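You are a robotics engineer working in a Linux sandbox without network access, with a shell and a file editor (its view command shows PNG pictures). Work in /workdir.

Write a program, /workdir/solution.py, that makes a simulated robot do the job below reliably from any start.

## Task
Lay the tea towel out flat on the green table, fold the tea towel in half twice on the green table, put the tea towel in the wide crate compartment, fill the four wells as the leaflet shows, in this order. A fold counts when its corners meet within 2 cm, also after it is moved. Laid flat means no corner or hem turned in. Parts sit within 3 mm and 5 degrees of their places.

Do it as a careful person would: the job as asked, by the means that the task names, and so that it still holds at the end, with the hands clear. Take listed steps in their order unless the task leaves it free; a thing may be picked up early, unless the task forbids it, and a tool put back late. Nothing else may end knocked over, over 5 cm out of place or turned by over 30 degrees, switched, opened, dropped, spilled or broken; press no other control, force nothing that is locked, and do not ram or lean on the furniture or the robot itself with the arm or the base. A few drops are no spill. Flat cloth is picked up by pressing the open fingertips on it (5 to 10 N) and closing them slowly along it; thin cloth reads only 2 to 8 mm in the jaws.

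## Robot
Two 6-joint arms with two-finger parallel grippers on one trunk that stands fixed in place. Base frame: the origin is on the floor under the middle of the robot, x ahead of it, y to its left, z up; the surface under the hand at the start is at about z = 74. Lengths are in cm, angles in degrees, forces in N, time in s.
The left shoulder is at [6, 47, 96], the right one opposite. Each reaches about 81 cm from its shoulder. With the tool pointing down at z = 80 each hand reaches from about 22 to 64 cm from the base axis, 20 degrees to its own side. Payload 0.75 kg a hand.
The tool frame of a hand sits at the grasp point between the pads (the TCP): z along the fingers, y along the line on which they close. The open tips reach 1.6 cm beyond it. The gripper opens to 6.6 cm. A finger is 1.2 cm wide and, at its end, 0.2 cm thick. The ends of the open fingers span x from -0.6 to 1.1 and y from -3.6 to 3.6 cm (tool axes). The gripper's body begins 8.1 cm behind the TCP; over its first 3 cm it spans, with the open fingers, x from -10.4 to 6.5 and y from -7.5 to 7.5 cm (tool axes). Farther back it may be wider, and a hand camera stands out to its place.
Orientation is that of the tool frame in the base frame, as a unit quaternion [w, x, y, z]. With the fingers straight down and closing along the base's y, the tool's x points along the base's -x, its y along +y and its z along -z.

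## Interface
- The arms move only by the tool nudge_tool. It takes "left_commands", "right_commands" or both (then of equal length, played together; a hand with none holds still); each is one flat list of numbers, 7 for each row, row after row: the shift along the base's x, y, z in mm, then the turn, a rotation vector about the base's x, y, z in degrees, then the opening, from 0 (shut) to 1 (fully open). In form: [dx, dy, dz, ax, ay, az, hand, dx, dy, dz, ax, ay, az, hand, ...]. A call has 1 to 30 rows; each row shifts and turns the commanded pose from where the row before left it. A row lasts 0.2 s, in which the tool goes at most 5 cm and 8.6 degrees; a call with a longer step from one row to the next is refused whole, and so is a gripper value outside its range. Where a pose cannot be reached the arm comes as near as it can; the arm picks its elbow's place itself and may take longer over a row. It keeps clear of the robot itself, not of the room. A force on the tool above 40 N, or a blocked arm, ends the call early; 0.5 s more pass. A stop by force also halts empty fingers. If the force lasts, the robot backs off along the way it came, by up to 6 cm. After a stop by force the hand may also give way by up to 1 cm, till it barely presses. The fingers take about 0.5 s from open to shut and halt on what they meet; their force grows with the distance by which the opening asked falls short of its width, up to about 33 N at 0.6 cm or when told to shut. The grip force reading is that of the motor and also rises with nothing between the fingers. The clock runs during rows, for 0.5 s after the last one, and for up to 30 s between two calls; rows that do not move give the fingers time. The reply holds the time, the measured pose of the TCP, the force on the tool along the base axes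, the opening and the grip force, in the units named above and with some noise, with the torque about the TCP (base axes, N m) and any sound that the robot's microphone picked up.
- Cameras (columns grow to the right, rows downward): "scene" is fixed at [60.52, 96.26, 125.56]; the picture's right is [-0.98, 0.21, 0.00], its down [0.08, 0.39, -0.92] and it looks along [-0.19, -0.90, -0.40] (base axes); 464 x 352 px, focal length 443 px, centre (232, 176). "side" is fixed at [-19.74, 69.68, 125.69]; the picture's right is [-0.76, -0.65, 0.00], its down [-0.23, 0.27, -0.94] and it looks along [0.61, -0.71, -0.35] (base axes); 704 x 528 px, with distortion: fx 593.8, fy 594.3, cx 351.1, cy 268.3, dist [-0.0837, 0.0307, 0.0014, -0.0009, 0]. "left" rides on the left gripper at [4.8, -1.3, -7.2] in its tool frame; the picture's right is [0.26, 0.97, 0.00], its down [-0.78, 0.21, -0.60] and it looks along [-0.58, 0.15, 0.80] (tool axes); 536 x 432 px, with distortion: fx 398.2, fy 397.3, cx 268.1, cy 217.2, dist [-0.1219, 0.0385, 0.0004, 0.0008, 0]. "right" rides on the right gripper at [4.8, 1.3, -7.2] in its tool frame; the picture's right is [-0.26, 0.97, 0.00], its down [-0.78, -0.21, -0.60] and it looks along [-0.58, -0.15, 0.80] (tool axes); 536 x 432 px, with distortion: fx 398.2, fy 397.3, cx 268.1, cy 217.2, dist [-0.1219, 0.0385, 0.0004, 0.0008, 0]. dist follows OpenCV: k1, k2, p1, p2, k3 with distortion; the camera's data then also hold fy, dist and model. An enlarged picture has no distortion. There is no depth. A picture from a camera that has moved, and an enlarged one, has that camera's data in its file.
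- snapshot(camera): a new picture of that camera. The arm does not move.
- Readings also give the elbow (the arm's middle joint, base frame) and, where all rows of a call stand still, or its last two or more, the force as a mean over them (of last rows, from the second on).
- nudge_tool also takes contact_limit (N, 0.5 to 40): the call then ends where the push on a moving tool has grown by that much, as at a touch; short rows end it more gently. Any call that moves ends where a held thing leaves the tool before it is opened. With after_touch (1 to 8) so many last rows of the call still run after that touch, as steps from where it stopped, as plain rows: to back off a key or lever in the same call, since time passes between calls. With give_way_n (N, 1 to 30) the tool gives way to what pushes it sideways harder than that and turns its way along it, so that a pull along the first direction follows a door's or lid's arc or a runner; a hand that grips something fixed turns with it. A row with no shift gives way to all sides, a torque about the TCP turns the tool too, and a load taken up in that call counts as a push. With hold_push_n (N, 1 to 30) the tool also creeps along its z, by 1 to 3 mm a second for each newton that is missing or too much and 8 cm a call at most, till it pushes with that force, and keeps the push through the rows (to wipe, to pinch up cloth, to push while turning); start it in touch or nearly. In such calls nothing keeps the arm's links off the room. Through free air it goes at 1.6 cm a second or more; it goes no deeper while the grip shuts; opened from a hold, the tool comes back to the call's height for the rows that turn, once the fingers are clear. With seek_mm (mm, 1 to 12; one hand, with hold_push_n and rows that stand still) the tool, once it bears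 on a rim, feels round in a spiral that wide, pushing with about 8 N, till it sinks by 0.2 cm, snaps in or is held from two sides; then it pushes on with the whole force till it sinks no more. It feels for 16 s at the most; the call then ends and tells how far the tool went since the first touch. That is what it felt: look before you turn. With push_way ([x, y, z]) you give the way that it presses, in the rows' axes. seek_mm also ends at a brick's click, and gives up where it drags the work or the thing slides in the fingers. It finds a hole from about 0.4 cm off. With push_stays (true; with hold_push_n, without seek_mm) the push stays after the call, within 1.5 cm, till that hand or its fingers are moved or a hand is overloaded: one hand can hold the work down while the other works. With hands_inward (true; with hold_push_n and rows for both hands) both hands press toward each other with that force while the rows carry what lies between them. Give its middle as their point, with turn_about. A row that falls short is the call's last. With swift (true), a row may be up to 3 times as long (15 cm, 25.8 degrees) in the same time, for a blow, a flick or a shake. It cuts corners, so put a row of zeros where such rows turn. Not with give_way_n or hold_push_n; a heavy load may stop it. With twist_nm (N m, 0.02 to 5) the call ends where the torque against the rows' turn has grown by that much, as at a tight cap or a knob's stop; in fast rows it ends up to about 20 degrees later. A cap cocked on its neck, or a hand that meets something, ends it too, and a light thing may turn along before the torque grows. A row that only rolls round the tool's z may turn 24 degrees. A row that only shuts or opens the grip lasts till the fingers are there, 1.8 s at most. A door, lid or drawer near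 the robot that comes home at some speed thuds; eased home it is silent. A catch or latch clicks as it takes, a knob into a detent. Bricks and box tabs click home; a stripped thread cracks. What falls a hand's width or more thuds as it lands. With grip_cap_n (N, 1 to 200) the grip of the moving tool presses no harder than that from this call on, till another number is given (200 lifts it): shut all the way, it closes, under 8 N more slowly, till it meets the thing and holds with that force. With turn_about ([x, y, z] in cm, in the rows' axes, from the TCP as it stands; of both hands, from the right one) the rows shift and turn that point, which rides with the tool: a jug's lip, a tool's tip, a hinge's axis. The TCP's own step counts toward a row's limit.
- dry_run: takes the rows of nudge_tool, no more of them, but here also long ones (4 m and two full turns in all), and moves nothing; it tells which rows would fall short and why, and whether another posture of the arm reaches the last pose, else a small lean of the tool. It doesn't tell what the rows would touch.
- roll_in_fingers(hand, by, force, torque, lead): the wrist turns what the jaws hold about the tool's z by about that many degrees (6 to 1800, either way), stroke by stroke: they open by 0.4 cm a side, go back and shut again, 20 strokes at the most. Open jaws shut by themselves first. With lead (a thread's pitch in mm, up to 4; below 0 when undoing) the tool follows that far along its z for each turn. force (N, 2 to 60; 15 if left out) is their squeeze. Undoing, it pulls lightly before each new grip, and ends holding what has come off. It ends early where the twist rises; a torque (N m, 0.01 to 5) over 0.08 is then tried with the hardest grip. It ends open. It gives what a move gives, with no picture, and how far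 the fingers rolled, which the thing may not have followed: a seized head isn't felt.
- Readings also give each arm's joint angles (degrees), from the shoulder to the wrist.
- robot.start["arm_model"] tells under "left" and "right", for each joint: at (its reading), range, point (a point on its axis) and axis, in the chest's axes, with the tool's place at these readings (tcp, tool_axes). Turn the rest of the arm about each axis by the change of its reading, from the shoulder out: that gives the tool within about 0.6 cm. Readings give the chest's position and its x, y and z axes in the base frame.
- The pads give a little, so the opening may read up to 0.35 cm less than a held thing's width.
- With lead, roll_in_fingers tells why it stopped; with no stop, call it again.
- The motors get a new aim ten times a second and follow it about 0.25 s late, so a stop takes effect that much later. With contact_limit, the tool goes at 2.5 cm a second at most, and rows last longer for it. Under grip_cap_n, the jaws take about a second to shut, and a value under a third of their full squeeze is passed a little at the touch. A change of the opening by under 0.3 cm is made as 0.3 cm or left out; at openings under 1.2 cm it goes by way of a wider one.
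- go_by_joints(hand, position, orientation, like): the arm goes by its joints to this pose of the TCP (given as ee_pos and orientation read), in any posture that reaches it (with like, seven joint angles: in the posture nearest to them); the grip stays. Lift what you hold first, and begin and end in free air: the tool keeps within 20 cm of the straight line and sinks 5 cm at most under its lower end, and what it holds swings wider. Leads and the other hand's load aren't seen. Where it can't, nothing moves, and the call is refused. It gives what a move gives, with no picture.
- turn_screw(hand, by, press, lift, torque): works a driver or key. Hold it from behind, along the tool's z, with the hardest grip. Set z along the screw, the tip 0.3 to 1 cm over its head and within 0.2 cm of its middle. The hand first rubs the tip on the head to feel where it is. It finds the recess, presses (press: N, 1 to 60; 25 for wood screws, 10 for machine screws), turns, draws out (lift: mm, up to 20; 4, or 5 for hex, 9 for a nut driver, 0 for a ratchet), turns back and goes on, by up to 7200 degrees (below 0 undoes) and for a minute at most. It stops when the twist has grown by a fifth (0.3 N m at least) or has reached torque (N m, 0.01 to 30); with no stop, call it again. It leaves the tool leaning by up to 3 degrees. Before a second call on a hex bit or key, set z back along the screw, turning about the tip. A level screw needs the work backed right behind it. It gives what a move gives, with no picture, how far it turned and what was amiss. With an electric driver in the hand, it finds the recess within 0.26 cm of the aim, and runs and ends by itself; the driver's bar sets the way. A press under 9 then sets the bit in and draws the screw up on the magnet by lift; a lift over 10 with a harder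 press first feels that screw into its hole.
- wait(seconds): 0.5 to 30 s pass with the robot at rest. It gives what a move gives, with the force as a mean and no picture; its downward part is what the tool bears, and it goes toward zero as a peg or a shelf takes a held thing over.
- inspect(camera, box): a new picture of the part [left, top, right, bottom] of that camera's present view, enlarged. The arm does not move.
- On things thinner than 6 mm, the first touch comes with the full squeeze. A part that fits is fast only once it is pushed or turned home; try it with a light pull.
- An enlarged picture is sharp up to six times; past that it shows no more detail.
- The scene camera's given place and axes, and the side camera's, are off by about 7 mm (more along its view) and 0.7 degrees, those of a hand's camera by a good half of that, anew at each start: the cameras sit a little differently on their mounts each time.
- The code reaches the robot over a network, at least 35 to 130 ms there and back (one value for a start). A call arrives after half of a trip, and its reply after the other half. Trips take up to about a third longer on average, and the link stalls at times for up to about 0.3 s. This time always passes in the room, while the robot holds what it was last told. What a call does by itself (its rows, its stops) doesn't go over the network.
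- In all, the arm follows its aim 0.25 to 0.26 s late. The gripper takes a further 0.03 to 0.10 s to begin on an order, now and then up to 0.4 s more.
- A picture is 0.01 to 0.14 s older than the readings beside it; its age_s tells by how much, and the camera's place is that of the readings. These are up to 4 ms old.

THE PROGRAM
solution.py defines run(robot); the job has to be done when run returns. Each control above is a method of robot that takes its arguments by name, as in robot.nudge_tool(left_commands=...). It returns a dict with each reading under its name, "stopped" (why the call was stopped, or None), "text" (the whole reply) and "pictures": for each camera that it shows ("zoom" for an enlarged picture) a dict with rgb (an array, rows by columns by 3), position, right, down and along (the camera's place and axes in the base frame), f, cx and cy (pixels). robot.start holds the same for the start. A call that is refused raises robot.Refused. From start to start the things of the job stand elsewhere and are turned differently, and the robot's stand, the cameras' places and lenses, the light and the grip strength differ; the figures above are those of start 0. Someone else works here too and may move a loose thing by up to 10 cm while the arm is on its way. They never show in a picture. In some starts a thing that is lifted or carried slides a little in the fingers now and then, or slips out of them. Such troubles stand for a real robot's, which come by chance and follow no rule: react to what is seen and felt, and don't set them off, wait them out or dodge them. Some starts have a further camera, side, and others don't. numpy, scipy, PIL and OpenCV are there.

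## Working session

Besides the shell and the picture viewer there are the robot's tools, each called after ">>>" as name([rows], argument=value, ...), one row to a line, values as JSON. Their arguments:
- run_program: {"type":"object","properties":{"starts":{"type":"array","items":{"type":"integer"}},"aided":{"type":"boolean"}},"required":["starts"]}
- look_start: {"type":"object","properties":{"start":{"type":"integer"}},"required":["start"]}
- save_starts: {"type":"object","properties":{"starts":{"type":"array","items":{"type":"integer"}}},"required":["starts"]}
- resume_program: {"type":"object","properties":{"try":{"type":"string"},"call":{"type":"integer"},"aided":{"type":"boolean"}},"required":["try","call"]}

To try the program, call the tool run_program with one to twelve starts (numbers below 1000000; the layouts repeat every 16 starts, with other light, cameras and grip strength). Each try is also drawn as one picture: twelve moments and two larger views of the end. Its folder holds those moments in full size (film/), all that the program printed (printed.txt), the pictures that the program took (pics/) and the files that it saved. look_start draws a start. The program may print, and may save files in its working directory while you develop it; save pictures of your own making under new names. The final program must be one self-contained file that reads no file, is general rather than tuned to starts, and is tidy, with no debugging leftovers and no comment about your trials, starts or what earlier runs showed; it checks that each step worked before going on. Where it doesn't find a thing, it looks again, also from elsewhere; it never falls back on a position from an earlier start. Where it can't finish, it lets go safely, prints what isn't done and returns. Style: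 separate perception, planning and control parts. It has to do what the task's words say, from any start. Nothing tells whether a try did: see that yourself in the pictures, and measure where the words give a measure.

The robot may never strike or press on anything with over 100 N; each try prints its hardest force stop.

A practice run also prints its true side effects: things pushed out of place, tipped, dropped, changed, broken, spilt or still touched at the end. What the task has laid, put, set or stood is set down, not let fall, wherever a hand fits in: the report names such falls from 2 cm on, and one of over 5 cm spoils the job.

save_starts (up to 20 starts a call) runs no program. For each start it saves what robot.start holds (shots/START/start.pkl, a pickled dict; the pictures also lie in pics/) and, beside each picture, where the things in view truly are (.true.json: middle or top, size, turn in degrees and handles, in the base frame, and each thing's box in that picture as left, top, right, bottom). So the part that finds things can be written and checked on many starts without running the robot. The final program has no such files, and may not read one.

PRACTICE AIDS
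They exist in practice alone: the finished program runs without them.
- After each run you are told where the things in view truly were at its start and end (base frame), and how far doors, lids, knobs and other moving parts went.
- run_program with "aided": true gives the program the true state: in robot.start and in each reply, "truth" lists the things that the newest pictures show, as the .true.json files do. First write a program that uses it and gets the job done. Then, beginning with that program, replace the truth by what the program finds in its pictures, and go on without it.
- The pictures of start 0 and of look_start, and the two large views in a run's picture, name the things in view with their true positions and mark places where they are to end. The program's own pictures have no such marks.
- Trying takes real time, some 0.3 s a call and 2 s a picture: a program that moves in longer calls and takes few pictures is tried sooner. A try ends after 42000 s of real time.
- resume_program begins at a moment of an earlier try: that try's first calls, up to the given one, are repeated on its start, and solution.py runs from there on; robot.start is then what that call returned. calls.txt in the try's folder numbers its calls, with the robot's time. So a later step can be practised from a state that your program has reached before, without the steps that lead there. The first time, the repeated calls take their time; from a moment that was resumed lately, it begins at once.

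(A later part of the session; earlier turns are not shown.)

```bash
cd /workdir; cat src/h_job.py
```

```text
# ======================================================================================
# The job
# ======================================================================================

class Scene:
    """What is known of the things on the table, and the looks that keep it up to date."""

    def __init__(self, rig):
        self.rig = rig
        self.crate = self.leaflet = self.layout = self.towel = self.towel_centre = None
        self.places = {}
        self.confirmed = set()

    def blocks(self, but=None):
        things = [(CRATE, self.crate), (LEAFLET, self.leaflet), *self.places.items()]
        return [STAND] + [block_of(solid, pose) for solid, pose in things if pose is not None and solid is not but]

    def note(self, item, pose):
        self.places[item] = pose
        self.confirmed.discard(item)
        self.rig.blocks = self.blocks()

    def place_of(self, item):
        if self.places[item] is None:
            self.find_item(item)
        return self.places[item]

    def look(self, spots, distance):
        """A picture from each hand that is given a spot to look at."""
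        self.rig.travel(plan_looks(self.rig.arms, spots, distance, self.rig.blocks), {h: JAW_SPAN for h in spots})
        return [self.rig.look(h) for h in spots]

    def look_at(self, spot, distance):
        return self.look({"left" if spot[1] > 0 else "right": spot}, distance)

    def look_around(self):
        return [view for x, y in ((32, 34), (58, 32), (58, 10), (32, 10))
                for view in self.look({"left": (x, y), "right": (x, y - 40)}, 44)]

    def survey(self):
        """Look over the table, calibrate the arms on the pictures, and find everything."""
        rig, views = self.rig, []
        for poses in survey_poses():
            rig.travel(poses, {h: JAW_SPAN for h in HANDS})
            views += [rig.look(h) for h in HANDS]
        if calibrate_by_features(rig.arms, Matches(views)) < 0.5:
            raise Failure("the hand cameras' pictures do not fit together")
        for hand in HANDS:
            rig.resync(hand)
        top = TopView(views, (15, -90), (92, 62), 0.3)
        self.crate = find_crate(views, top)
        self.leaflet = find_leaflet(views, top, self.crate)
        self.layout = Layout(find_near_edge(top), find_left_edge(top), self.crate)
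        for item in ITEMS:
            self.note(item, self.spot_item(item, views))
        self.towel_centre = self.outline(views[:12]).centre

    def spot_item(self, item, views):
        return item.find(views, [block_of(CRATE, self.crate), block_of(LEAFLET, self.leaflet)], (53, -11), (36, 74), 0.25)

    def find_item(self, item, near=None):
        """Look for an item around a place, and failing that everywhere."""
        before, pose = self.places[item], None
        self.note(item, None)
        if near is not None:
            views = self.look_at(near, 34) + self.look_at(near + [0, 5, 0], 42)
            pose = item.find(views, self.blocks(), near, 18, 0.45)
        pose = pose or self.spot_item(item, self.look_around())
        if pose is None:
            raise Failure(f"the {item.name} is not in sight")
        self.note(item, pose)
        if before and norm(pose.p - before.p) < 0.8:
            self.confirmed.add(item)

    def outline(self, views):
        low, high = np.array([self.layout.near_edge + 0.8, -50]), np.array([78, self.layout.left_edge - 1.5])
        return Towel(views, low, high, self.blocks())

    def see_towel(self, views):
        """The towel's outline from these views, and from more where they miss some of it."""
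        try:
            towel = self.outline(views)
        except Failure:
            views = self.look_around()
            towel = self.outline(views)
        for distance in (36, 44, 30):
            if towel.unseen() is not None:
                views = views + self.look_at(towel.unseen(), distance)
                towel = self.outline(views)
        self.towel, self.towel_centre = towel, towel.centre
        return towel

    def see_heap(self):
        return self.see_towel(self.look({h: self.towel_centre + [0, 4 * SIDE[h]] for h in HANDS}, 42))

    def see_spread(self, *xs):
        """The towel where it has been laid, from above both its ends."""
        rounds = [{h: (x + self.layout.shift, self.layout.towel_y + 19 * SIDE[h]) for h in HANDS} for x in xs]
        return self.see_towel([view for spots in rounds for view in self.look(spots, 34)])


class TowelWork:
    """Flattens the towel, folds it twice and lays it in the crate."""

    # Where along x and how high the hands are, row by row, while they cast the towel flat.
    CAST = [(59.9, 29.6), (55.5, 27.6), (51.9, 24.4), (48.9, 20.7), (45.9, 17.0), (42.9, 14.3)]
    RELEASE_HEIGHT = 2.4
    OVERHANG = 3.3
    LANDING = 0.7

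    def __init__(self, rig, scene):
        self.rig, self.scene, self.arms = rig, scene, rig.arms

    # ---- laying it flat

    def flatten(self):
        """Hang the towel by a hem and lay it out, till it is seen to lie flat."""
        towel = self.scene.see_heap()
        for attempt in range(8):
            if towel.measures(TOWEL_LENGTH, TOWEL_WIDTH, 1.5):
                return
            try:
                hem, pull = self.choose_hem(towel)
                if pull.any():
                    self.pull_nearer(towel, pull)
                    towel = self.scene.see_heap()
                else:
                    self.lay_out(self.take_long_hem(hem, 3.4 + 0.3 * (attempt // 2)))
                    towel = self.scene.see_spread(56, 33)
            except Failure:
                self.rig.set_down_cloth()
                towel = self.scene.see_heap()
        raise Failure("the towel does not lie flat")

    def choose_hem(self, towel):
        options = []
        for likeness, hem in towel.hems():
            pull = plan_pull(self.arms, towel, hem, self.scene.layout.near_edge)
            farness = sum(corner.p[0] for corner in hem.corners.values()) * hem.long
            options.append((norm(pull) / 25 + farness / 50 - likeness - 1.5 * hem.long, (hem, pull)))
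        return cheapest(options, "take the towel by a hem")

    def pull_nearer(self, towel, pull):
        hand, poses = plan_towel_slide(self.arms, towel, pull)
        self.rig.skid(hand, poses, 4.5, 6, 7)
        self.scene.towel_centre = towel.centre + (poses[-1].p - poses[0].p)[:2]

    def pinch(self, pinches, thickness=0.08):
        self.rig.pinch(pinches)
        if not self.rig.holds(pinches, thickness):
            raise Failure("a pinch missed the towel")
        return pinches

    def take_long_hem(self, hem, depth):
        """Get both hands onto the corners of a long hem, starting from this hem."""
        pinches = self.pinch(plan_hem_pinches(self.arms, hem, depth, self.rig.blocks))
        insets = sum(pinch.inset[0] for pinch in pinches.values())
        if hem.long:
            return Sheet(pinches, min(hem.length + 0.5, TOWEL_LENGTH) - insets, 90)
        self.trail(Sheet(pinches, min(hem.length, TOWEL_WIDTH) - 1.2 - insets, 180))
        pinches["right"] = self.take_trailing_corner()
        return Sheet(pinches, TOWEL_LENGTH - 0.1 - pinches["left"].inset[1] - pinches["right"].inset[0], 90)

    def trail(self, sheet):
        """Hang the towel by a short hem and trail the other onto the table; the left hand keeps its corner."""
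        rig, (x, y) = self.rig, self.scene.layout.hanging
        rig.carry(sheet.pinches, sheet.hoisted(rig.tips(), x, y, 45.5), 18, calm=True)
        rig.carry(sheet.pinches, [sheet.at(x, y + 7, 40), sheet.at(x, y + 17, 28)], 14, calm=True)
        rig.jaws({"right": JAW_SPAN})
        left, right = (sheet.pinches[h] for h in HANDS)
        rig.move({"left": [left.carried(np.array([x - 12, y + 22, 97])), left.carried(np.array([x - 12, y + 28, 94]))],
                  "right": [right.carried(np.array([x + 11, y + 5, 106])), self.trailing_view(34)]}, 20, by_joints=True)

    def trailing_view(self, distance):
        return viewing_pose("right", at_height(self.scene.layout.hanging + [-8, 3], TABLE_Z), distance, tool_axes(45))

    def take_trailing_corner(self):
        for attempt in range(3):
            p, short_hem, long_hem = self.scene.outline([self.rig.look("right")]).outermost(-135)
            pinch = cheapest(corner_pinches(self.arms["right"], Corner(p, long_hem, short_hem), 90, 1.0,
                                            3.4 + 0.4 * attempt, self.rig.blocks), "pinch the towel's corner")
            self.rig.pinch({"right": pinch})
            if self.rig.holds(HANDS):
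                return pinch
            self.rig.jaws({"right": JAW_SPAN})
            self.rig.move({"right": self.trailing_view(36)}, 20, by_joints=True)
        raise Failure("a pinch missed the towel")

    def lay_out(self, sheet):
        """Hang the towel by a long hem, cast its free hem onto the table and lay the rest toward the robot."""
        rig, shift, y = self.rig, self.scene.layout.shift, self.scene.layout.towel_y
        rig.carry(sheet.pinches, sheet.hoisted(rig.tips(), 53.5 + shift, y, 31.8) + [sheet.at(64.5 + shift, y, 30.6)],
                  16, calm=True)
        rig.carry(sheet.pinches, [sheet.at(x + shift, y, height) for x, height in self.CAST])
        rig.carry(sheet.pinches, [sheet.at(31.2 + shift, y, self.RELEASE_HEIGHT + 0.8),
                                  sheet.at(30.2 + shift, y, self.RELEASE_HEIGHT)], 12)
        rig.let_go(sheet.pinches)

    # ---- folding

    def fold_lengthwise(self):
        """Lift the towel by its middle line, so that its halves hang together, and lay it down."""
        rig, flat, x, y = self.rig, self.scene.towel.quad, 28 + self.scene.layout.shift, self.scene.layout.towel_y
        pinches = self.pinch({h: plan_crease_pinch(self.arms[h], flat, rig.blocks) for h in HANDS})
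        sheet = Sheet(pinches, norm(pinches["left"].spot - pinches["right"].spot), 90)
        rig.carry(pinches, sheet.hoisted(rig.tips(), *flat.centre, 17.5) + [sheet.at(x, y, 17.5)], 12, calm=True)
        rig.carry(pinches, [sheet.at(x + ahead, y, height) for ahead, height in
                            ((2, 15.5), (7, 13), (11, 10.3), (19, 2.6), (20.5, 1.2))], 13)
        rig.let_go(pinches, rise=7)
        strip = self.scene.see_spread(42)
        if not strip.measures(TOWEL_LENGTH, TOWEL_WIDTH / 2, 2.6):
            raise Failure("the first fold is not even")

    def slide_over_edge(self, strip, length):
        """Slide the strip till its left end overhangs the table; returns its corners and the edge's y."""
        x, edge = self.scene.layout.lane_x, self.scene.layout.left_edge
        for _ in range(4):
            start = strip.ends["right"] + strip.leftward * (length - 6)
            goal = np.array([x, edge + self.OVERHANG - 6])
            self.rig.skid("left", plan_skid(self.arms["left"], start, goal, (heading(strip.leftward) - 180, -90),
                                            TABLE_Z + 0.4), 5, 6)
            views = self.scene.look({"left": (x, edge - 3), "right": (x, edge - 37)}, 32)
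            edge = find_left_edge(TopView(views[:1], (x - 16, edge - 6), (x + 16, edge + 6), 0.1))
            strip = self.scene.see_towel(views).quad
            if abs((strip.ends["right"] + strip.leftward * length)[1] - edge - self.OVERHANG) < 1.0:
                return strip, edge
        raise Failure("the towel cannot be slid over the table's edge")

    def take_overhang(self, strip, length, edge):
        """Take both layers of the overhanging end by their faces; returns how deep they are in the jaws."""
        rig = self.rig
        reach = (edge + 0.5 - strip.ends["right"][1]) / strip.leftward[1]
        hand = EndFold(self.arms["left"], strip.ends["right"], strip.leftward, reach)
        rig.travel({"left": hand.at(7, 13, -78)}, {"left": 6.2}, ease=False)
        rig.move({"left": [hand.at(7, -0.3, -78), hand.at(1, -0.3, -78)]}, 12)
        rig.settle(["left"], 0.2, 2)
        rig.move({"left": hand.at(0, -0.3, -78)}, 6)
        rig.jaws({"left": 0.0}, 6, {"left": hand.at(0, 0.3, -78)}, grip_cap_n=200)
        rig.play({"left": [rig.goal["left"]] * 2})
        if not rig.holds(["left"]):
            raise Failure("the jaws missed the towel's end")
        draw = np.clip(8 - strip.ends["right"][1], 0, 15)
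        rig.move({"left": [hand.at(draw * 0.3, 4, -70), hand.at(draw, 12, -55)]}, 10, by_joints=True)
        return length - reach

    def fold_across(self):
        """Lay the strip's left end onto its right end."""
        rig, strip = self.rig, self.scene.towel.quad
        length = float(np.clip(strip.lengths.mean(), 44.8, 46.0))
        strip, edge = self.slide_over_edge(strip, length)
        depth = self.take_overhang(strip, length, edge)
        lying = self.scene.outline(self.scene.look({"right": (self.scene.layout.lane_x, max(10, edge - 37))}, 32))
        end = (lying.outermost(-135).p + lying.outermost(-45).p) / 2
        rig.travel({"right": HOME["right"]}, ease=False)
        hand = EndFold(self.arms["left"], end, unit(rig.tips()["left"][:2] - end), depth + self.LANDING)
        rig.move({"left": [hand.at(*step) for step in ((28, 13.5, -25), (20, 16, -5), (11, 12.8, 15), (4, 7.5, 27))]},
                 11, by_joints=True)
        rig.move({"left": [hand.at(0.3, 3.5, 35), hand.at(-0.2, 1.0, 35)]}, 7, by_joints=True)
        rig.jaws({"left": 1.6}, 3, {"left": hand.at(0.2, 1.4, 35)})
        rig.move({"left": [hand.at(-depth - 1, 1.6, 25), hand.at(-depth - 3, 6, 10)]}, 7, ease=False)
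        self.see_packet("left", end + hand.way * TOWEL_LENGTH / 4)

    def see_packet(self, hand, spot):
        packet = self.scene.see_towel(self.scene.look({hand: spot}, 36))
        if not packet.measures(TOWEL_LENGTH / 2, TOWEL_WIDTH / 2, 3.0):
            raise Failure("the second fold is not even")
        return packet.quad

    # ---- into the crate

    def take_packet(self, packet):
        """Slide the folded towel to the right hand, which pinches all four layers of its open end."""
        rig, goal = self.rig, self.scene.layout.packet
        yaws = heading(packet.leftward) - 145, -55
        rig.skid("left", plan_skid(self.arms["left"], packet.centre, goal, yaws, TABLE_Z + 0.6), 6, 5)
        rig.travel({"left": HOME["left"]}, ease=False)
        for attempt in range(3):
            packet = self.see_packet("right", goal - [0, 3])
            turn = wrap(heading(self.scene.crate.R[:, 0]) + 180 - heading(packet.leftward))
            pinch = plan_packet_pinch(self.arms["right"], packet, 4.0 + 0.4 * attempt, turn, rig.blocks)
            rig.pinch({"right": pinch})
            if rig.holds(["right"], 0.55) or attempt == 2:
                return {"right": pinch}
            rig.let_go({"right": pinch})

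    def pack(self):
        """Hang the folded towel from its open end and trail it into the crate's wide compartment."""
        rig, crate = self.rig, self.scene.crate
        pinches = self.take_packet(self.scene.towel.quad)
        pinch, start = pinches["right"], rig.tips()["right"][:2]
        hang, end = TOWEL_LENGTH / 2 - pinch.inset[1], 11.6 - pinch.inset[1]

        def over(x):
            return (crate.p + crate.R @ at_height(COMPARTMENT + [x, 0], 0.0))[:2]

        def at(xy, height, share=1.0):
            return {"right": (at_height(xy, CRATE_FLOOR_Z + height), pinch.goal * share)}

        rig.carry(pinches, [at(start + [0, 2], 8, 0), at(start + [0, 8], hang + 2, 0), at(start + [0, 6], hang + 6, 0.1),
                            at((start + over(-15)) / 2, hang + 6, 0.5), at(over(-10), hang + 6), at(over(-11), hang + 2)],
                  12, calm=True)
        rig.carry(pinches, [at(over(-7), hang - 1.5), at(over(end - 4.6), 8), at(over(end), 3.5), at(over(end), 1.2)], 8)
        rig.let_go(pinches, 3, 10)
        views = self.scene.look({"right": over(-4)}, 36) + self.scene.look({"right": over(6)}, 36)
        self.scene.crate = refit_crate(views, crate, 1.0)
        inside, on_walls = towel_in_crate(views, self.scene.crate)
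        if not 250 < inside < 430 or on_walls > 3:
            raise Failure("the towel does not lie folded inside the compartment")


class ItemWork:
    """Moves the four items: out of the towel's way, and later into their wells."""

    WELL_DEPTH = TABLE_Z + CRATE_SIZE[2] - CRATE_FLOOR_Z

    def __init__(self, rig, scene):
        self.rig, self.scene = rig, scene

    def plan(self, hand, item, goals, for_well=False):
        return plan_move(self.rig.arms[hand], item, self.scene.place_of(item), goals, self.scene.blocks(item), for_well)

    # ---- one move

    def pick(self, hand, item, grip):
        """Take an item after a last look at it; returns the pose that it had."""
        rig, pose = self.rig, self.scene.place_of(item)
        tool = moved_by(pose, grip.tool)
        hover = 2.5 + ((tip_of(tool) - pose.p - item.points @ pose.R.T) @ tool.R[:, 2]).max()
        rig.travel(dict(HOME, **{hand: drawn_back(tool, min(hover, 7.0))}), {hand: jaw_width(grip)})
        views = [rig.look(hand)]
        seen = item.fit(views, pose, 1.0)
        if item.agreement(views, seen) > 0.55 and item.coloured(views, seen)[0] > 100:
            pose = Pose(seen.p, pose.R if item.round and standing(pose) else seen.R)
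        elif item not in self.scene.confirmed:
            raise Failure(f"the {item.name} is not where it was")
        tool = moved_by(pose, grip.tool)
        rig.move({hand: drawn_back(tool, hover - 1.8)}, 8)
        rig.settle([hand], 0.12, 2)
        if not (rig.move({hand: tool}, 8) and rig.grip(hand, grip.width)):
            raise Failure(f"the jaws missed the {item.name}")
        return pose

    def bring(self, hand, grip, poses, speed, **options):
        """Move a held item through tool poses."""
        if not (self.rig.move({hand: poses}, speed, **options) and self.rig.holds([hand], grip.width - 0.7)):
            raise Failure("an item was lost or caught on its way")

    def carry(self, hand, item, grip, start, goal):
        path = plan_carry(self.rig.arms[hand], item, grip, start, goal, self.scene.blocks(item))
        if path is None:
            raise Failure(f"there is no free way for the {item.name}")
        self.bring(hand, grip, path[0], 8, ease=False)
        self.bring(hand, grip, path[1:], 16, by_joints=True)

    def stand(self, hand, grip, goal):
        self.bring(hand, grip, raised(moved_by(goal, grip.tool), 0.05), 7)

    def insert(self, hand, grip, goal):
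        """Lower the held item into its well, feeling for the well if it lands on the rim."""
        rig, tool, depth = self.rig, moved_by(goal, grip.tool), self.WELL_DEPTH

        def height():
            return rig.pose(hand).p[2] - tool.p[2]

        self.bring(hand, grip, raised(tool, depth + 0.6), 8)
        rig.settle([hand], 0.07, 3)
        self.bring(hand, grip, raised(tool, depth - 1.0), 4)
        if height() > depth - 0.65:
            self.bring(hand, grip, raised(tool, depth), 4)
            rig.feel_for_hole(hand)
            tool = Pose(at_height(rig.pose(hand).p, tool.p[2]), tool.R)
        if height() < depth - 0.65:
            self.bring(hand, grip, tool, 5)
        if height() > 1.0:
            raise Failure("an item does not go into its well")

    def put_back(self, hand, item, grip, start):
        rig, tool = self.rig, moved_by(start, grip.tool)
        z = max(rig.target(hand).p[2], tool.p[2] + 6.5)
        way = [Pose(at_height(pose.p, z), pose.R) for pose in (rig.target(hand), tool)]
        with contextlib.suppress(Failure):
            self.bring(hand, grip, way + [tool], 10, by_joints=True)

    def transfer(self, hand, item, grip, goal, set_down, play):
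        """Take an item to a goal and open the jaws by that play; False if it had to be looked for again."""
        rig, start, done = self.rig, None, False
        try:
            start = self.pick(hand, item, grip)
            self.carry(hand, item, grip, start, goal)
            set_down(hand, grip, goal)
            done = True
        except Failure:
            if start and rig.holds([hand], grip.width - 0.7):
                self.put_back(hand, item, grip, start)
        near = tip_of(rig.target(hand))
        if rig.width[hand] < 0.1:
            rig.jaws({hand: min(JAW_SPAN, grip.width + play)}, 3)
        rig.back_off(hand, item.hold + 3.0)
        if done:
            self.scene.note(item, goal)
        else:
            self.scene.find_item(item, near)
        return done

    def shift(self, item, spots, clearings):
        """Stand an item on the first spot that a hand can take it to; a lying one may go by way of a clearing."""
        pose, arms = self.scene.place_of(item), self.rig.arms
        options = [(hand, standing_at(item, spot)) for spot in spots for hand in HANDS]
        if not standing(pose):
            options += [(hand, standing_at(item, spot)) for spot in clearings for hand in HANDS]
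            options += [(hand, lying_at(item, spot, pose, arms[hand].shoulder)) for spot in clearings for hand in HANDS]
        for hand, goals in options:
            plan = self.plan(hand, item, goals)
            if plan:
                self.transfer(hand, item, *plan, self.stand, 2.0)
                return
        if standing(pose):
            raise Failure(f"there is no way to move the {item.name}")
        hand = "left" if pose.p[1] > 0 else "right"
        poses = plan_drag(arms[hand], pose, self.scene.layout.clearings[0], self.scene.blocks(item))
        self.rig.skid(hand, poses, 1.5, 4)
        self.scene.find_item(item, tip_of(poses[-1]))

    # ---- the steps

    def clear_table(self):
        """Put the items where the towel will not touch them."""
        layout, shoulder = self.scene.layout, self.rig.arms["left"].shoulder
        for _ in range(14):
            places = {item: self.scene.place_of(item) for item in ITEMS}
            in_way = [item for item, pose in places.items() if layout.room_from_towel(pose.p) < 2.8]
            if not in_way:
                return
            item = min(in_way, key=lambda item: norm(places[item].p - shoulder - [50, 0, 0]))
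            others = [pose.p for other, pose in places.items() if other is not item]
            places = layout.parking_places(shoulder, others)
            self.shift(item, places[:200:20], places[:60:20])
        raise Failure("the items cannot be put out of the towel's way")

    def look_into_well(self, item, distance):
        well = at_height(seated_in(item, self.scene.crate)[0].p, TABLE_Z + CRATE_SIZE[2])
        self.rig.travel({"right": viewing_pose("right", well, distance, tool_axes(90))}, {"right": JAW_SPAN})
        return self.rig.look("right")

    def see_well(self, item):
        """Find the empty wells exactly, from just above this item's."""
        scene = self.scene
        for distance in (20, 26, 32):
            view = self.look_into_well(item, distance)
            crate, share = align_wells(view, scene.crate, ITEMS[ITEMS.index(item):])
            if share > 0.4:
                scene.crate = crate
                return
            scene.crate = refit_crate([view], CRATE.resting(scene.crate.p, heading(scene.crate.R[:, 0])), 2.0)
        raise Failure(f"the well for the {item.name} is not in sight")

    def fill_well(self, item):
        """Bring an item within the right hand's reach and seat it in its well."""
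        scene = self.scene

        def plan():
            return standing(scene.place_of(item)) and self.plan("right", item, seated_in(item, scene.crate), True)

        for _ in range(12):
            if plan():
                self.see_well(item)
            found = plan()
            if not found:
                self.shift(item, scene.layout.handovers, scene.layout.clearings)
            elif self.transfer("right", item, *found, self.insert, 1.0):
                if shows_seated(self.look_into_well(item, 26), item, scene.place_of(item)):
                    return
                scene.find_item(item)
        raise Failure(f"the {item.name} does not go into its well")


def run(robot):
    rig = Rig(robot)
    scene = Scene(rig)
    towel, items = TowelWork(rig, scene), ItemWork(rig, scene)
    steps = [("find the things", scene.survey), ("make room for the towel", items.clear_table),
             ("lay the towel flat", towel.flatten), ("fold it", towel.fold_lengthwise),
             ("fold it again", towel.fold_across), ("put it in the crate", towel.pack)]
    steps += [(f"put the {item.name} in its well", partial(items.fill_well, item)) for item in ITEMS]
    for done, (_, step) in enumerate(steps):
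        try:
            step()
        except (Failure, robot.Refused) as trouble:
            print(f"Stopped: {trouble}. Not done: {', '.join(name for name, _ in steps[done:])}.")
            break
    with contextlib.suppress(Failure, robot.Refused):
        rig.set_down_cloth()
        rig.travel(HOME, ease=False)
```

```bash
cd /workdir; cat src/c_things.py
```

```text
# ======================================================================================
# Perception: table, crate, leaflet and items
# ======================================================================================

class TopView:
    """A grid on a level plane, and what the views show at each of its cells."""

    def __init__(self, views, low, high, cell, z=TABLE_Z + 0.1):
        self.low, self.cell = np.asarray(low, float), cell
        self.xy = np.dstack(np.meshgrid(*(np.arange(a, b, cell) for a, b in zip(low, high)), indexing="ij"))
        self.points = at_height(self.xy, z)
        self.pixels = {view: view.project(self.points) for view in views}

    def count(self, colour):
        """In how many of the views each cell has that colour."""
        return sum(np.round(view.share(colour, uv)) for view, uv in self.pixels.items())

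    @cached_property
    def bare(self):
        return self.count("table") > 0

    def at(self, mask, xy):
        return ndimage.map_coordinates(mask.astype(np.uint8), ((xy - self.low) / self.cell).T, order=0, mode="nearest") > 0

    def best(self, scores):
        return self.xy[np.unravel_index(scores.argmax(), scores.shape)]

    def outside(self, blocks, margin):
        return np.all([block.distance(self.points) > margin for block in blocks], axis=0)

    def patch(self, mask, weight=1.0):
        """The connected part of a mask that weighs most, without its whiskers."""
        radius = max(1, round(0.3 / self.cell))
        labels, count = ndimage.label(grown(shrunk(mask, radius), radius + 1) & mask)
        if count == 0:
            raise Failure("a thing is not in sight")
        return labels == 1 + np.argmax(ndimage.sum(mask * weight, labels, range(1, count + 1)))


def box_points(x, y, z):
    return np.array(list(itertools.product((-x / 2, x / 2), (-y / 2, y / 2), (-z / 2, z / 2))))


def ring_points(*rings):
    return np.array([[*along(angle) * radius, z] for radius, z in rings for angle in range(0, 360, 15)])


class Solid:
    """A thing of known shape, made of convex parts, that is placed by its outline against the table."""

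    def __init__(self, *parts):
        self.parts, self.points = parts, np.vstack(parts)

    def resting(self, xy, yaw, tilt=np.eye(3)):
        return Pose(at_height(xy, TABLE_Z - (self.points @ tilt[2]).min()), rot(2, yaw) @ tilt)

    def misses(self, pose, view, rim):
        """How many pixels the rim points lie outside the outline."""
        gaps = []
        for part in self.parts:
            local = (pose.p + part @ pose.R.T - view.camera.p) @ view.camera.R
            hull = cv2.convexHull((local[:, :2] / np.maximum(local[:, 2:], 1.0)).astype(np.float32))[:, 0].astype(float)
            normals = -across(unit(np.roll(hull, -1, 0) - hull))
            gaps.append((rim @ normals.T - (hull * normals).sum(1)).max(1))
        return np.min(gaps, axis=0) * view.focal[0] - 0.8

    def fit(self, views, pose, play=2.0):
        """Shift a pose by up to about play, and turn it about the vertical, to fit the views."""
        def moved(x):
            return Pose(pose.p + [x[0], x[1], 0], rot(2, x[2] * 10) @ pose.R)

        def residuals(x):
            return np.concatenate([self.misses(moved(x), view, rim) for view, rim in rims.items()]), 0.3

        x = np.zeros(3)
        for reach in (play, play / 2, play / 4, 0.25, 0.15):
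            bands = {view: max(3.0, reach * view.focal[0] / norm(pose.p - view.camera.p)) for view in views}
            rims = {view: view.rim[abs(self.misses(moved(x), view, view.rim)) < band][::2] for view, band in bands.items()}
            for _ in range(2):
                x = robust_step(residuals, x, np.mean(list(bands.values())) / 3, np.array([play, play, 4.0]))[0]
        return moved(x)

    def silhouette(self, pose, view):
        mask = np.zeros(view.rgb.shape[:2], np.uint8)
        for part in self.parts:
            uv = view.project(pose.p + part @ pose.R.T)
            cv2.fillConvexPoly(mask, cv2.convexHull(np.round(uv).astype(np.int32)), 1)
        return mask > 0

    def agreement(self, views, pose):
        """The share of the visible outline that has table outside it, less that with table inside."""
        outer, inner = [], []
        for view in views:
            mask, table = self.silhouette(pose, view), view.mask("table")
            outer.append(table[grown(mask, 4) & ~grown(mask, 2) & ~view.fingers])
            inner.append(table[shrunk(mask, 2) & ~shrunk(mask, 4) & ~view.fingers])
        outer, inner = np.concatenate(outer), np.concatenate(inner)
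        return outer.sum() / (len(outer) + 20) - 2 * inner.sum() / (len(inner) + 1)


class Item(Solid):
    """A thing for a well: its colour, its well in the crate's axes, and where below its top it is held."""

    def __init__(self, name, colour, well, hold, *parts):
        super().__init__(*parts)
        self.name, self.colour, self.well, self.hold = name, colour, np.array(well), hold
        self.size = np.ptp(self.points, axis=0)
        self.round = len(self.points) > 8

    def coloured(self, views, pose):
        """How many pixels within the outline have the item's colour, per view."""
        return np.array([view.mask(self.colour)[self.silhouette(pose, view)].sum() for view in views])

    def top_first(self, views, pose):
        """The pose, turned end for end if the gold lid is seen at its foot."""
        if self.colour != "gold":
            return pose
        lid = Solid(self.points[self.points[:, 2] > 0], self.points[self.points[:, 2] > 0] * [1, 1, 0.5])
        poses = pose, Pose(pose.p, pose.R @ rot(0, 180))
        return max(poses, key=lambda p: sum(view.mask("gold")[lid.silhouette(p, view)].sum() for view in views))

    def guess(self, views, xy, tilt, yaws):
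        """The resting pose near a place that covers most of the item's colour and least of the table."""
        shifts = at_height(list(itertools.product(np.arange(-4, 4.1, 0.4), repeat=2)), 0.0)
        points = np.vstack([self.points[::1 + 2 * self.round] * share for share in (0.85, 0.6, 0.3)])
        options = []
        for pose in (self.resting(xy, yaw, tilt) for yaw in yaws):
            placed = pose.p + points @ pose.R.T + shifts[:, None]
            scores = sum(view.share(self.colour, uv) - 3 * view.share("table", uv)
                         for view in views for uv in [view.project(placed)]).sum(1)
            scores = ndimage.uniform_filter(scores.reshape(21, 21), 2).ravel()
            options.append((scores.max(), Pose(pose.p + shifts[scores.argmax()], pose.R)))
        return [pose for _, pose in sorted(options, key=lambda option: -option[0])[:3]]

    def identify(self, views, xy):
        """The best pose near a place, standing or else lying, and its agreement with the views."""
        half_turn = range(0, 180, 20)
        postures = [(np.eye(3), [0] if self.round else half_turn),
                    (rot(0, 90), range(0, 360, 20) if len(self.parts) > 1 else half_turn)]
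        postures += [] if self.round else [(rot(1, 90), half_turn)]
        best = (-math.inf, None)
        for tilt, yaws in postures:
            for pose in self.guess(views, xy, tilt, yaws) if best[0] < 0.85 else []:
                pose = self.fit(views, pose, 1.0)
                best = max(best, (self.agreement(views, pose) - 0.05 * (tilt[2, 2] < 1), pose), key=lambda b: b[0])
        return best

    def find(self, views, blocks, near, radius, enough):
        """The item's pose within a radius of a place, or None if no pose agrees enough with the views."""
        tops = [TopView(views, np.subtract(near[:2], radius), np.add(near[:2], radius), 0.5, TABLE_Z + z)
                for z in (0.8, 3.0, 5.2)]
        votes = sum(top.count(self.colour) * ~top.bare * top.outside(blocks, 0.5) for top in tops)
        votes = ndimage.gaussian_filter(votes, 2) * (ndimage.uniform_filter(tops[0].bare.astype(float), 25) > 0.2)
        for _ in range(3):
            xy = tops[0].best(votes)
            counts = self.coloured(views, self.resting(xy, 0))
            best = [views[i] for i in np.argsort(-counts)[:4] if counts[i] > 20]
            score, pose = self.identify(best, xy) if best and votes.max() > 0.1 else (0, None)
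            if score > enough:
                return self.top_first(best, pose)
            votes[norm(tops[0].xy - xy) < 5] = 0
        return None


# In the order of the leaflet's steps.
ITEMS = [
    Item("candle tin", "gold", (9.52, -10.6), 1.9, ring_points((2.72, -2.8), (2.75, 2.8))),
    Item("wax melt bar", "lilac", (2.54, -10.6), 2.6, box_points(5.0, 1.8, 7.5)),
    Item("matchbox", "blue", (-3.56, -10.6), 1.8, box_points(3.6, 1.5, 5.6)),
    Item("oil bottle", "amber", (-9.82, -10.6), 3.9, ring_points((1.6, -3.8), (1.6, 1.0), (0.9, 1.9)),
         ring_points((1.0, 1.8), (1.0, 3.8))),
]
CRATE_SIZE = np.array([28.0, 28.8, 3.6])
CRATE_FLOOR_Z = TABLE_Z + 0.5
COMPARTMENT, COMPARTMENT_SIZE = np.array([0.0, 3.5]), np.array([26.6, 20.4])
CRATE = Solid(box_points(*CRATE_SIZE))
LEAFLET_SIZE = np.array([19.3, 42.0, 27.6])
LEAFLET = Solid(np.array([(x, y, z) for x, z in ((-9.65, -13.8), (9.65, -13.8), (0.0, 13.8)) for y in (-21, 21)]))


def find_left_edge(top):
    """The y at which the table ends on the left."""
    table = grown(shrunk(top.bare, 2), 2)
    rows = table[(top.xy[:, 0, 0] > 22) & (top.xy[:, 0, 0] < 60) & table.any(1)]
    if len(rows) == 0:
        raise Failure("the table's edge is not in sight")
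    return float(np.percentile(top.xy[0, -1, 1] - rows[:, ::-1].argmax(1) * top.cell, 65))


def find_near_edge(top):
    """The x at which the table begins."""
    table = top.patch(top.bare)
    return float(np.percentile(top.xy[0, 0, 0] + table[:, table.any(0)].argmax(0) * top.cell, 30))


def find_crate(views, top):
    """The crate's pose; its wells lie along the side to the right."""
    wood = ndimage.uniform_filter(((top.count("wood") > 1) & ~top.bare).astype(float), CRATE_SIZE[:2] // top.cell)
    return refit_crate(views, CRATE.resting(top.best(wood), 0), 3.0)


def refit_crate(views, pose, play):
    views = [view for view in views if view.mask("wood").mean() > 0.08]
    if views:
        pose = CRATE.fit(views, pose, play)
        if CRATE.agreement(views, pose) > 0.3:
            return pose
    raise Failure("the crate is not in sight")


def well_rim(item):
    """Points on the rim of an item's well in the crate's axes, and their outward directions."""
    half = item.size[1::-1] / 2 + 0.1
    if item.round:
        outward = np.array([along(angle) for angle in range(0, 360, 12)])
        points = outward * half
    else:
        outward = np.repeat([along(angle) for angle in range(0, 360, 90)], 8, axis=0)
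        points = (outward + across(outward) * np.tile(np.linspace(-0.75, 0.75, 8), 4)[:, None]) * half
    return np.c_[at_height(points + item.well, CRATE_SIZE[2] / 2), at_height(outward, 0.0)]


def align_wells(view, crate, items):
    """Fit the crate to the rims of these items' empty wells; also gives the share of the rims that fits."""
    points, outward = np.hsplit(np.vstack([well_rim(item) for item in items]), 2)
    shade, pivot = np.log(view.smooth.sum(2) + 20), points.mean(0)

    def moved(x):
        R = rot(2, x[3]) @ crate.R
        return Pose(crate.p + x[:3] + (crate.R - R) @ pivot, R)

    def pixels(x, local):
        pose = moved(x)
        return view.project(pose.p + local @ pose.R.T).astype(np.float32)

    def residuals(x):
        return ((pixels(x, points) - found) * normals).sum(1), clear / 3

    x = np.zeros(4)
    for reach in (0.6, 0.3, 0.15):
        uv = pixels(x, points[:, None] + outward[:, None] * np.linspace(-reach, reach, 31)[:, None])
        profile = cv2.remap(shade, uv, None, cv2.INTER_LINEAR)
        rise = profile[:, 4:] - profile[:, :-4]
        hidden = cv2.remap(view.fingers.astype(np.uint8), uv, None, cv2.INTER_NEAREST).any(1)
        clear = view.inside(uv).all(1) & ~hidden & (rise.max(1) > 0.1 * reach)
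        found, normals = uv[np.arange(len(uv)), rise.argmax(1) + 2], unit(uv[:, -1] - uv[:, 0])
        for _ in range(3):
            x = robust_step(residuals, x, 6 * reach, np.array([0.6, 0.6, 0.3, 1.0]))[0]
    return moved(x), np.mean(clear & (abs(residuals(x)[0]) < 1.5))


def shows_seated(view, item, pose):
    """Whether the item's colour shows on what would stand out of its well, and hardly anywhere else."""
    points = pose.p + item.points @ pose.R.T
    above = at_height(points, np.maximum(points[:, 2], TABLE_Z + CRATE_SIZE[2]))
    outline = Solid(above).silhouette(Pose(np.zeros(3), np.eye(3)), view)
    colour = view.mask(item.colour)
    return colour[outline].mean() > 0.1 and colour[grown(outline, 40) & ~grown(outline, 10)].sum() < 0.3 * colour[outline].sum()


def towel_in_crate(views, crate):
    """The area of cloth within the crate's wide compartment, and that on its walls."""
    centre = (crate.p + crate.R @ at_height(COMPARTMENT, 0.0))[:2]
    areas = []
    for z, inner, outer in ((CRATE_FLOOR_Z + 1.0, -99, 0.0), (TABLE_Z + CRATE_SIZE[2], 0.1, 0.7)):
        top = TopView(views, centre - 17, centre + 17, 0.2, z)
        beyond = (abs((top.xy - centre) @ crate.R[:2, :2]) - COMPARTMENT_SIZE / 2).max(-1)
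        cloth = (top.count("cloth") > 0) & (top.count("wood") == 0) & ~top.bare
        areas.append((cloth & (beyond > inner) & (beyond < outer)).sum() * top.cell ** 2)
    return areas


def find_leaflet(views, top, crate):
    """The pose of the leaflet's stand, which is behind the crate."""
    x, y = top.xy[..., 0], top.xy[..., 1]
    paper = ~top.bare & (top.count("cloth") > 0) & (x > crate.p[0] + 14.5) & (x < crate.p[0] + 36) & (y < crate.p[1] + 40)
    cells = top.xy[top.patch(paper & (y > crate.p[1] - 27))]
    guess = np.percentile(cells[:, 0], 5) + LEAFLET_SIZE[0] / 2, np.percentile(cells[:, 1], 98) - LEAFLET_SIZE[1] / 2
    return LEAFLET.fit(views, LEAFLET.resting(guess, 0), 5.0)
```

```bash
cd /workdir/dev; ls; cat build.sh devkit.py log1.py v20.py last.py res.py; cat st.py last.sh
```

```text
a1.py
a2.py
a3.py
a4.py
a5.py
an1.py
an2.py
build.sh
c0.py
c1.py
c2.py
c3.py
c4.py
c5.py
c6.py
c7.py
c8.py
cals.py
cals2.py
cc.py
chain.py
cl.py
cl2.py
cl3.py
cl4.py
cl5.py
cl6.py
cl7.py
cl8.py
core.py
crop.py
d2.pkl
devkit.py
e1.py
e10.py
e11.py
e12.py
e13.py
e14.py
e15.py
e16.py
e17.py
e2.py
e3.py
e4.py
e5.py
e6.py
e7.py
e8.py
e9.py
f_plan_old.py
fake.py
g_rig_old.py
h1.py
heaps.pkl
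k1.py
last.py
last.sh
lib0.py
log1.py
m1.py
m2.py
m3.py
m4.py
m5.py
m6.py
m7.py
m8.py
mkcal.py
mkheap.py
model.py
ov.py
p1.py
p2.py
p3.py
p4.py
p5.py
p6.py
p7.py
res.py
sh.py
show.py
slips.py
st.py
t0.py
t1.py
t10.py
t2.py
t3.py
t4.py
t5.py
t6.py
t7.py
t8.py
t9.py
tags.py
tools.py
v20.py
wall.sh
wlog.py
world.py
x1.py
x2.py
#!/bin/bash
# usage: build.sh [extra files]; concatenates the parts into solution.py
cd /workdir; cat src/[a-y]_*.py > dev/core.py; cat dev/core.py "$@" > solution.py; python3 -m py_compile solution.py


# ---- development only
import pickle, time, os, sys, traceback
np.set_printoptions(precision=2, suppress=True, linewidth=200)
T0 = time.time(); np.set_printoptions(legacy='1.25')
class Tap:
    def __init__(s, robot):
        s.robot = robot; s.start = robot.start; s.Refused = robot.Refused; s.log = [('start', {}, robot.start)]
        s.truth = {t['name']: t for t in robot.start.get('truth', [])}; s.out = open('dev.txt', 'w'); s.t = robot.start.get('t', 0); s.n = 0
    def say(s, *a):
        print('[%d %.0fs %.0fr]' % (s.n, s.t, time.time() - T0), *a, file=s.out, flush=True)
    def __getattr__(s, name):
        def call(**kw):
            r = getattr(s.robot, name)(**kw); s.n += 1
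            s.log.append((name, kw, r)); s.t = r.get('t', s.t)
            for t in r.get('truth', []): s.truth[t['name']] = t
            odd = [(k + ': ' + str(r[k]))[:130] for k in r if not k.startswith(('left_', 'right_', 'chest', 'left joints', 'right joints', 'stops so', 'stopped in')) and k not in ('t', 'text', 'pictures', 'truth', 'taken', 'head pan, tilt') and r[k] is not None]
            if odd and name != 'inspect': s.say('NOTE', name, odd)
            return r
        return call
    def save(s):
        pickle.dump(s.log, open('log.pkl', 'wb'))
def report(g, tag=''):
    for h in HANDS:
        a, b = g.pose(h), g.target(h)
        g.robot.say(tag, h[0], a.p, 'err', a.p - b.p, turn_vector(a.R @ b.R.T).round(1), 'F', g.force(h), 'op', g.opening(h), g.reading[h + '_finger_force'])
def practice(robot):
    tap = Tap(robot)
    try:
        main(tap)
    except Exception:
        print(traceback.format_exc()[-250:]); tap.say(traceback.format_exc())
    tap.save()


# ---- logging for practice
job = run
def number(): return int(os.getcwd().split('start')[-1].split('_')[0])
TAP = None
NAMES = dict(zip(ITEMS, ('candle tin', 'wax melt bar', 'blue matchbox', 'small oil bottle')))
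def say(*a): TAP.say(*a)
def fresh():
    TAP.snapshot(camera='scene'); return TAP.truth
def tw(tag, side=False):
    if side and 'side' in TAP.start['pictures']: TAP.snapshot(camera='side')
    T = fresh().get('tea towel')
    if T: say(tag, 'open', T['lies_open'], 'top', T['top_z'], T['own_corners'])
def ti(item, tag, pose=None):
    T = TAP.truth.get(NAMES[item])
    if T: say(tag, item.name, T['centre'], 'yaw', T['yaw'], 'tilt', T['tilt'], '' if pose is None else 'est err %s dyaw %.0f up %.0f' % (pose.p - T['centre'], wrap(heading(pose.R[:, 0]) - T['yaw'], 180), pose.R[2, 2]))
def hook(cls, name, before=None, after=None):
    f = getattr(cls, name)
    def g(self, *a, **k):
        if before: before(self, *a)
        r = f(self, *a, **k)
        if after: after(self, r, *a)
        return r
    setattr(cls, name, g)
def fhook(name, after):
    f = globals()[name]
    def g(*a, **k):
        r = f(*a, **k); after(r, *a); return r
    globals()[name] = g
def fail(self, *a):
    Exception.__init__(self, *a); say('FAILURE', *a, [f.name for f in traceback.extract_stack()[-8:-1] if f.name != 'g'])
Failure.__init__ = fail
def rep(g, hands, tag):
    for h in hands:
        a, b = g.pose(h), g.target(h); say(tag, h[0], 'tip', tip_of(a), 'err', tip_of(a) - tip_of(b), 'op', g.opening(h), 'F', g.force(h))
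def surveyed(s, r):
    pickle.dump({h: a.errors for h, a in s.rig.arms.items()}, open('cal.pkl', 'wb'))
    say('crate', s.crate.p, heading(s.crate.R[:, 0]), 'leaflet', s.leaflet.p, 'edges', s.layout.near_edge, s.layout.left_edge)
    for it in ITEMS: ti(it, 'found', s.places[it]) if s.places[it] else say('NOT FOUND', it.name)
hook(Scene, 'survey', after=surveyed)
hook(Scene, 'find_item', after=lambda s, r, it, *a: (fresh(), ti(it, 'refound', s.places[it])))
def seen(s, t, *a):
    say('seen', t.quad.corners.round(1).tolist(), 'L', t.quad.lengths, 'W', t.quad.widths, 'rag %.1f area %.0f' % (t.raggedness(), t.area)); tw('is', True)
hook(Scene, 'see_towel', after=seen)
for cls, names in ((TowelWork, ('flatten', 'fold_lengthwise', 'fold_across', 'pack')), (ItemWork, ('clear_table', 'fill_well'))):
    for n in names: hook(cls, n, lambda s, *a, n=n: say('STAGE', n, *[x.name for x in a]), lambda s, r, *a, n=n: say('DONE', n, *[x.name for x in a]))
hook(TowelWork, 'choose_hem', after=lambda s, r, t: say('hem', [r[0].corners[h].p for h in HANDS], r[0].length, 'pull', r[1]))
hook(Rig, 'pinch', lambda g, P, *a: say('pinch', [(h[0], k.spot, round(k.yaw), k.pitch, k.inset) for h, k in P.items()]), lambda g, r, P, *a: (rep(g, P, 'pinched'), [g.look(h) for h in P], tw('pinched')))
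hook(Rig, 'let_go', lambda g, P, *a: (rep(g, P, 'held'), tw('held')))
hook(TowelWork, 'trail', after=lambda s, r, *a: tw('trailed', True))
hook(TowelWork, 'take_overhang', after=lambda s, r, *a: (say('depth', r), rep(s.rig, ['left'], 'drawn'), tw('drawn', True)))
hook(TowelWork, 'pack', after=lambda s, r: tw('packed', True))
fhook('towel_in_crate', lambda r, *a: (say('in crate', r), tw('crate', True)))
fhook('align_wells', lambda r, v, c, i: say('wells', r[0].p, heading(r[0].R[:, 0]), 'share %.2f' % r[1]))
fhook('shows_seated', lambda r, v, it, p: (fresh(), say('seated?', r), ti(it, 'final')))
hook(ItemWork, 'pick', after=lambda s, r, h, it, grip: (ti(it, 'picked', r), rep(s.rig, [h], 'grip')))
hook(ItemWork, 'insert', after=lambda s, r, h, *a: (rep(s.rig, [h], 'down'), s.rig.look(h)))
hook(Rig, 'feel_for_hole', lambda g, h: rep(g, [h], 'RIM'), lambda g, r, h: (rep(g, [h], 'felt'), say(g.reading['text'][:200].replace('\n', ' | '))))
def settled(g, r, hands, tol=0, *a):
    if tol == 0.07:
        g.look('right'); rep(g, hands, 'over well'); it = g.item; fresh(); ti(it, 'hover')
hook(Rig, 'settle', after=settled)
hook(ItemWork, 'transfer', lambda s, h, it, *a: setattr(s.rig, 'item', it), lambda s, r, h, it, g, goal, *a: ti(it, 'put %s' % r, goal) if fresh() else 0)
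def go_on(name):
    f = getattr(TowelWork, name)
    def g(self):
        if getattr(self, 'broken', False): return
        try: f(self)
        except Failure:
            self.broken = True; say('TOWEL GIVEN UP in', name); self.rig.set_down_cloth()
    setattr(TowelWork, name, g)
def main(robot):
    global TAP
    TAP = robot; variant(number()); job(robot)
def variant(n):
    TowelWork.RELEASE_HEIGHT = (2.0, 2.4, 3.2)[n % 3]; say('variant release', TowelWork.RELEASE_HEIGHT)
    for name in ('flatten', 'fold_lengthwise', 'fold_across', 'pack'): go_on(name)
run = practice


# ---- resuming
import re
def restore(robot, run):
    """Rig and scene as they were at the resumed call of that run."""
    global TAP
    TAP = robot; s = number(); folder = f'/workdir/runs/{run}_start{s}/'
    first = pickle.load(open(f'/workdir/shots/{s % 16}/start.pkl', 'rb'))
    robot.start = dict(first, **robot.wait(seconds=0.5)); robot.start['pictures'] = {'side': 0} if os.path.exists(folder + 'pics/000_side.png') else {}
    rig = Rig(robot)
    for h, e in pickle.load(open(folder + 'cal.pkl', 'rb')).items():
        rig.arms[h].errors = e; rig.resync(h); rig.width[h] = JAW_SPAN if rig.opening(h) > 6.2 else rig.opening(h) * (rig.opening(h) > 1.5)
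    scene = Scene(rig); text = open(folder + 'dev.txt').read()
    v = [float(x) for x in re.findall(r'-?\d+\.?\d*(?:e-?\d+)?', re.search(r'\] crate (.*)', text).group(1))]
    scene.crate = CRATE.resting(v[:2], v[3]); scene.leaflet = LEAFLET.resting(v[4:6], 0); scene.layout = Layout(v[7], v[8], scene.crate)
    T = fresh(); scene.off = np.mean([[float(x) for x in m.split()] for m in re.findall(r'picked .* est err \[(.*?)\]', text)[:4]] or [[.5, 0, 0]], 0) * [1, 1, 0]
    for it in ITEMS:
        if NAMES[it] in T: scene.note(it, it.resting(np.add(T[NAMES[it]]['centre'], scene.off), T[NAMES[it]]['yaw']))
    scene.towel_centre = np.array(T['tea towel']['centre'][:2])
    say('restored', scene.off); tw('start')
    return rig, scene
def corners(scene):
    return np.array(fresh()['tea towel']['own_corners']) + scene.off
def spread(C):
    C = np.array(C); return norm(C[:, None] - C).max()
import sys,re
run,stage,pat=sys.argv[1:4]
for s in sys.argv[4:]:
    on=False; print('==',s)
    for l in open(f'/workdir/runs/{run}_start{s}/dev.txt'):
        if ' STAGE ' in l: on=bool(re.search(stage,l))
        if on and re.search(pat,l):
            l=re.sub(r' \d+s \d+r\]',']',l.strip()); l=l.replace('array(','').replace('])',']').replace("'",''); l=re.sub(r', 74\.[12]\]',']',l); l=re.sub(r'(\d\.\d)\d+',r'\1',l) if ' op ' not in l and 'err' not in l else l
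            print(re.sub(r'[ ,]+',' ',l).replace('[ ','[').replace(' ]',']')[:210])
#!/bin/bash
d=$(ls -d /workdir/runs/* | tail -1); echo $d; sed -E 's/,//g; s/ [0-9]+s [0-9]+r\]/]/; s/ +/ /g' $d/dev.txt | cut -c1-140 | tail -n +${2:-6}
python3 - <<P
from tools import *
f=sorted(glob.glob('$d/pics/*_${1:-right}.png')); print(len(f)); sheet(f[-12:],4,'a.png',.7)
P
```

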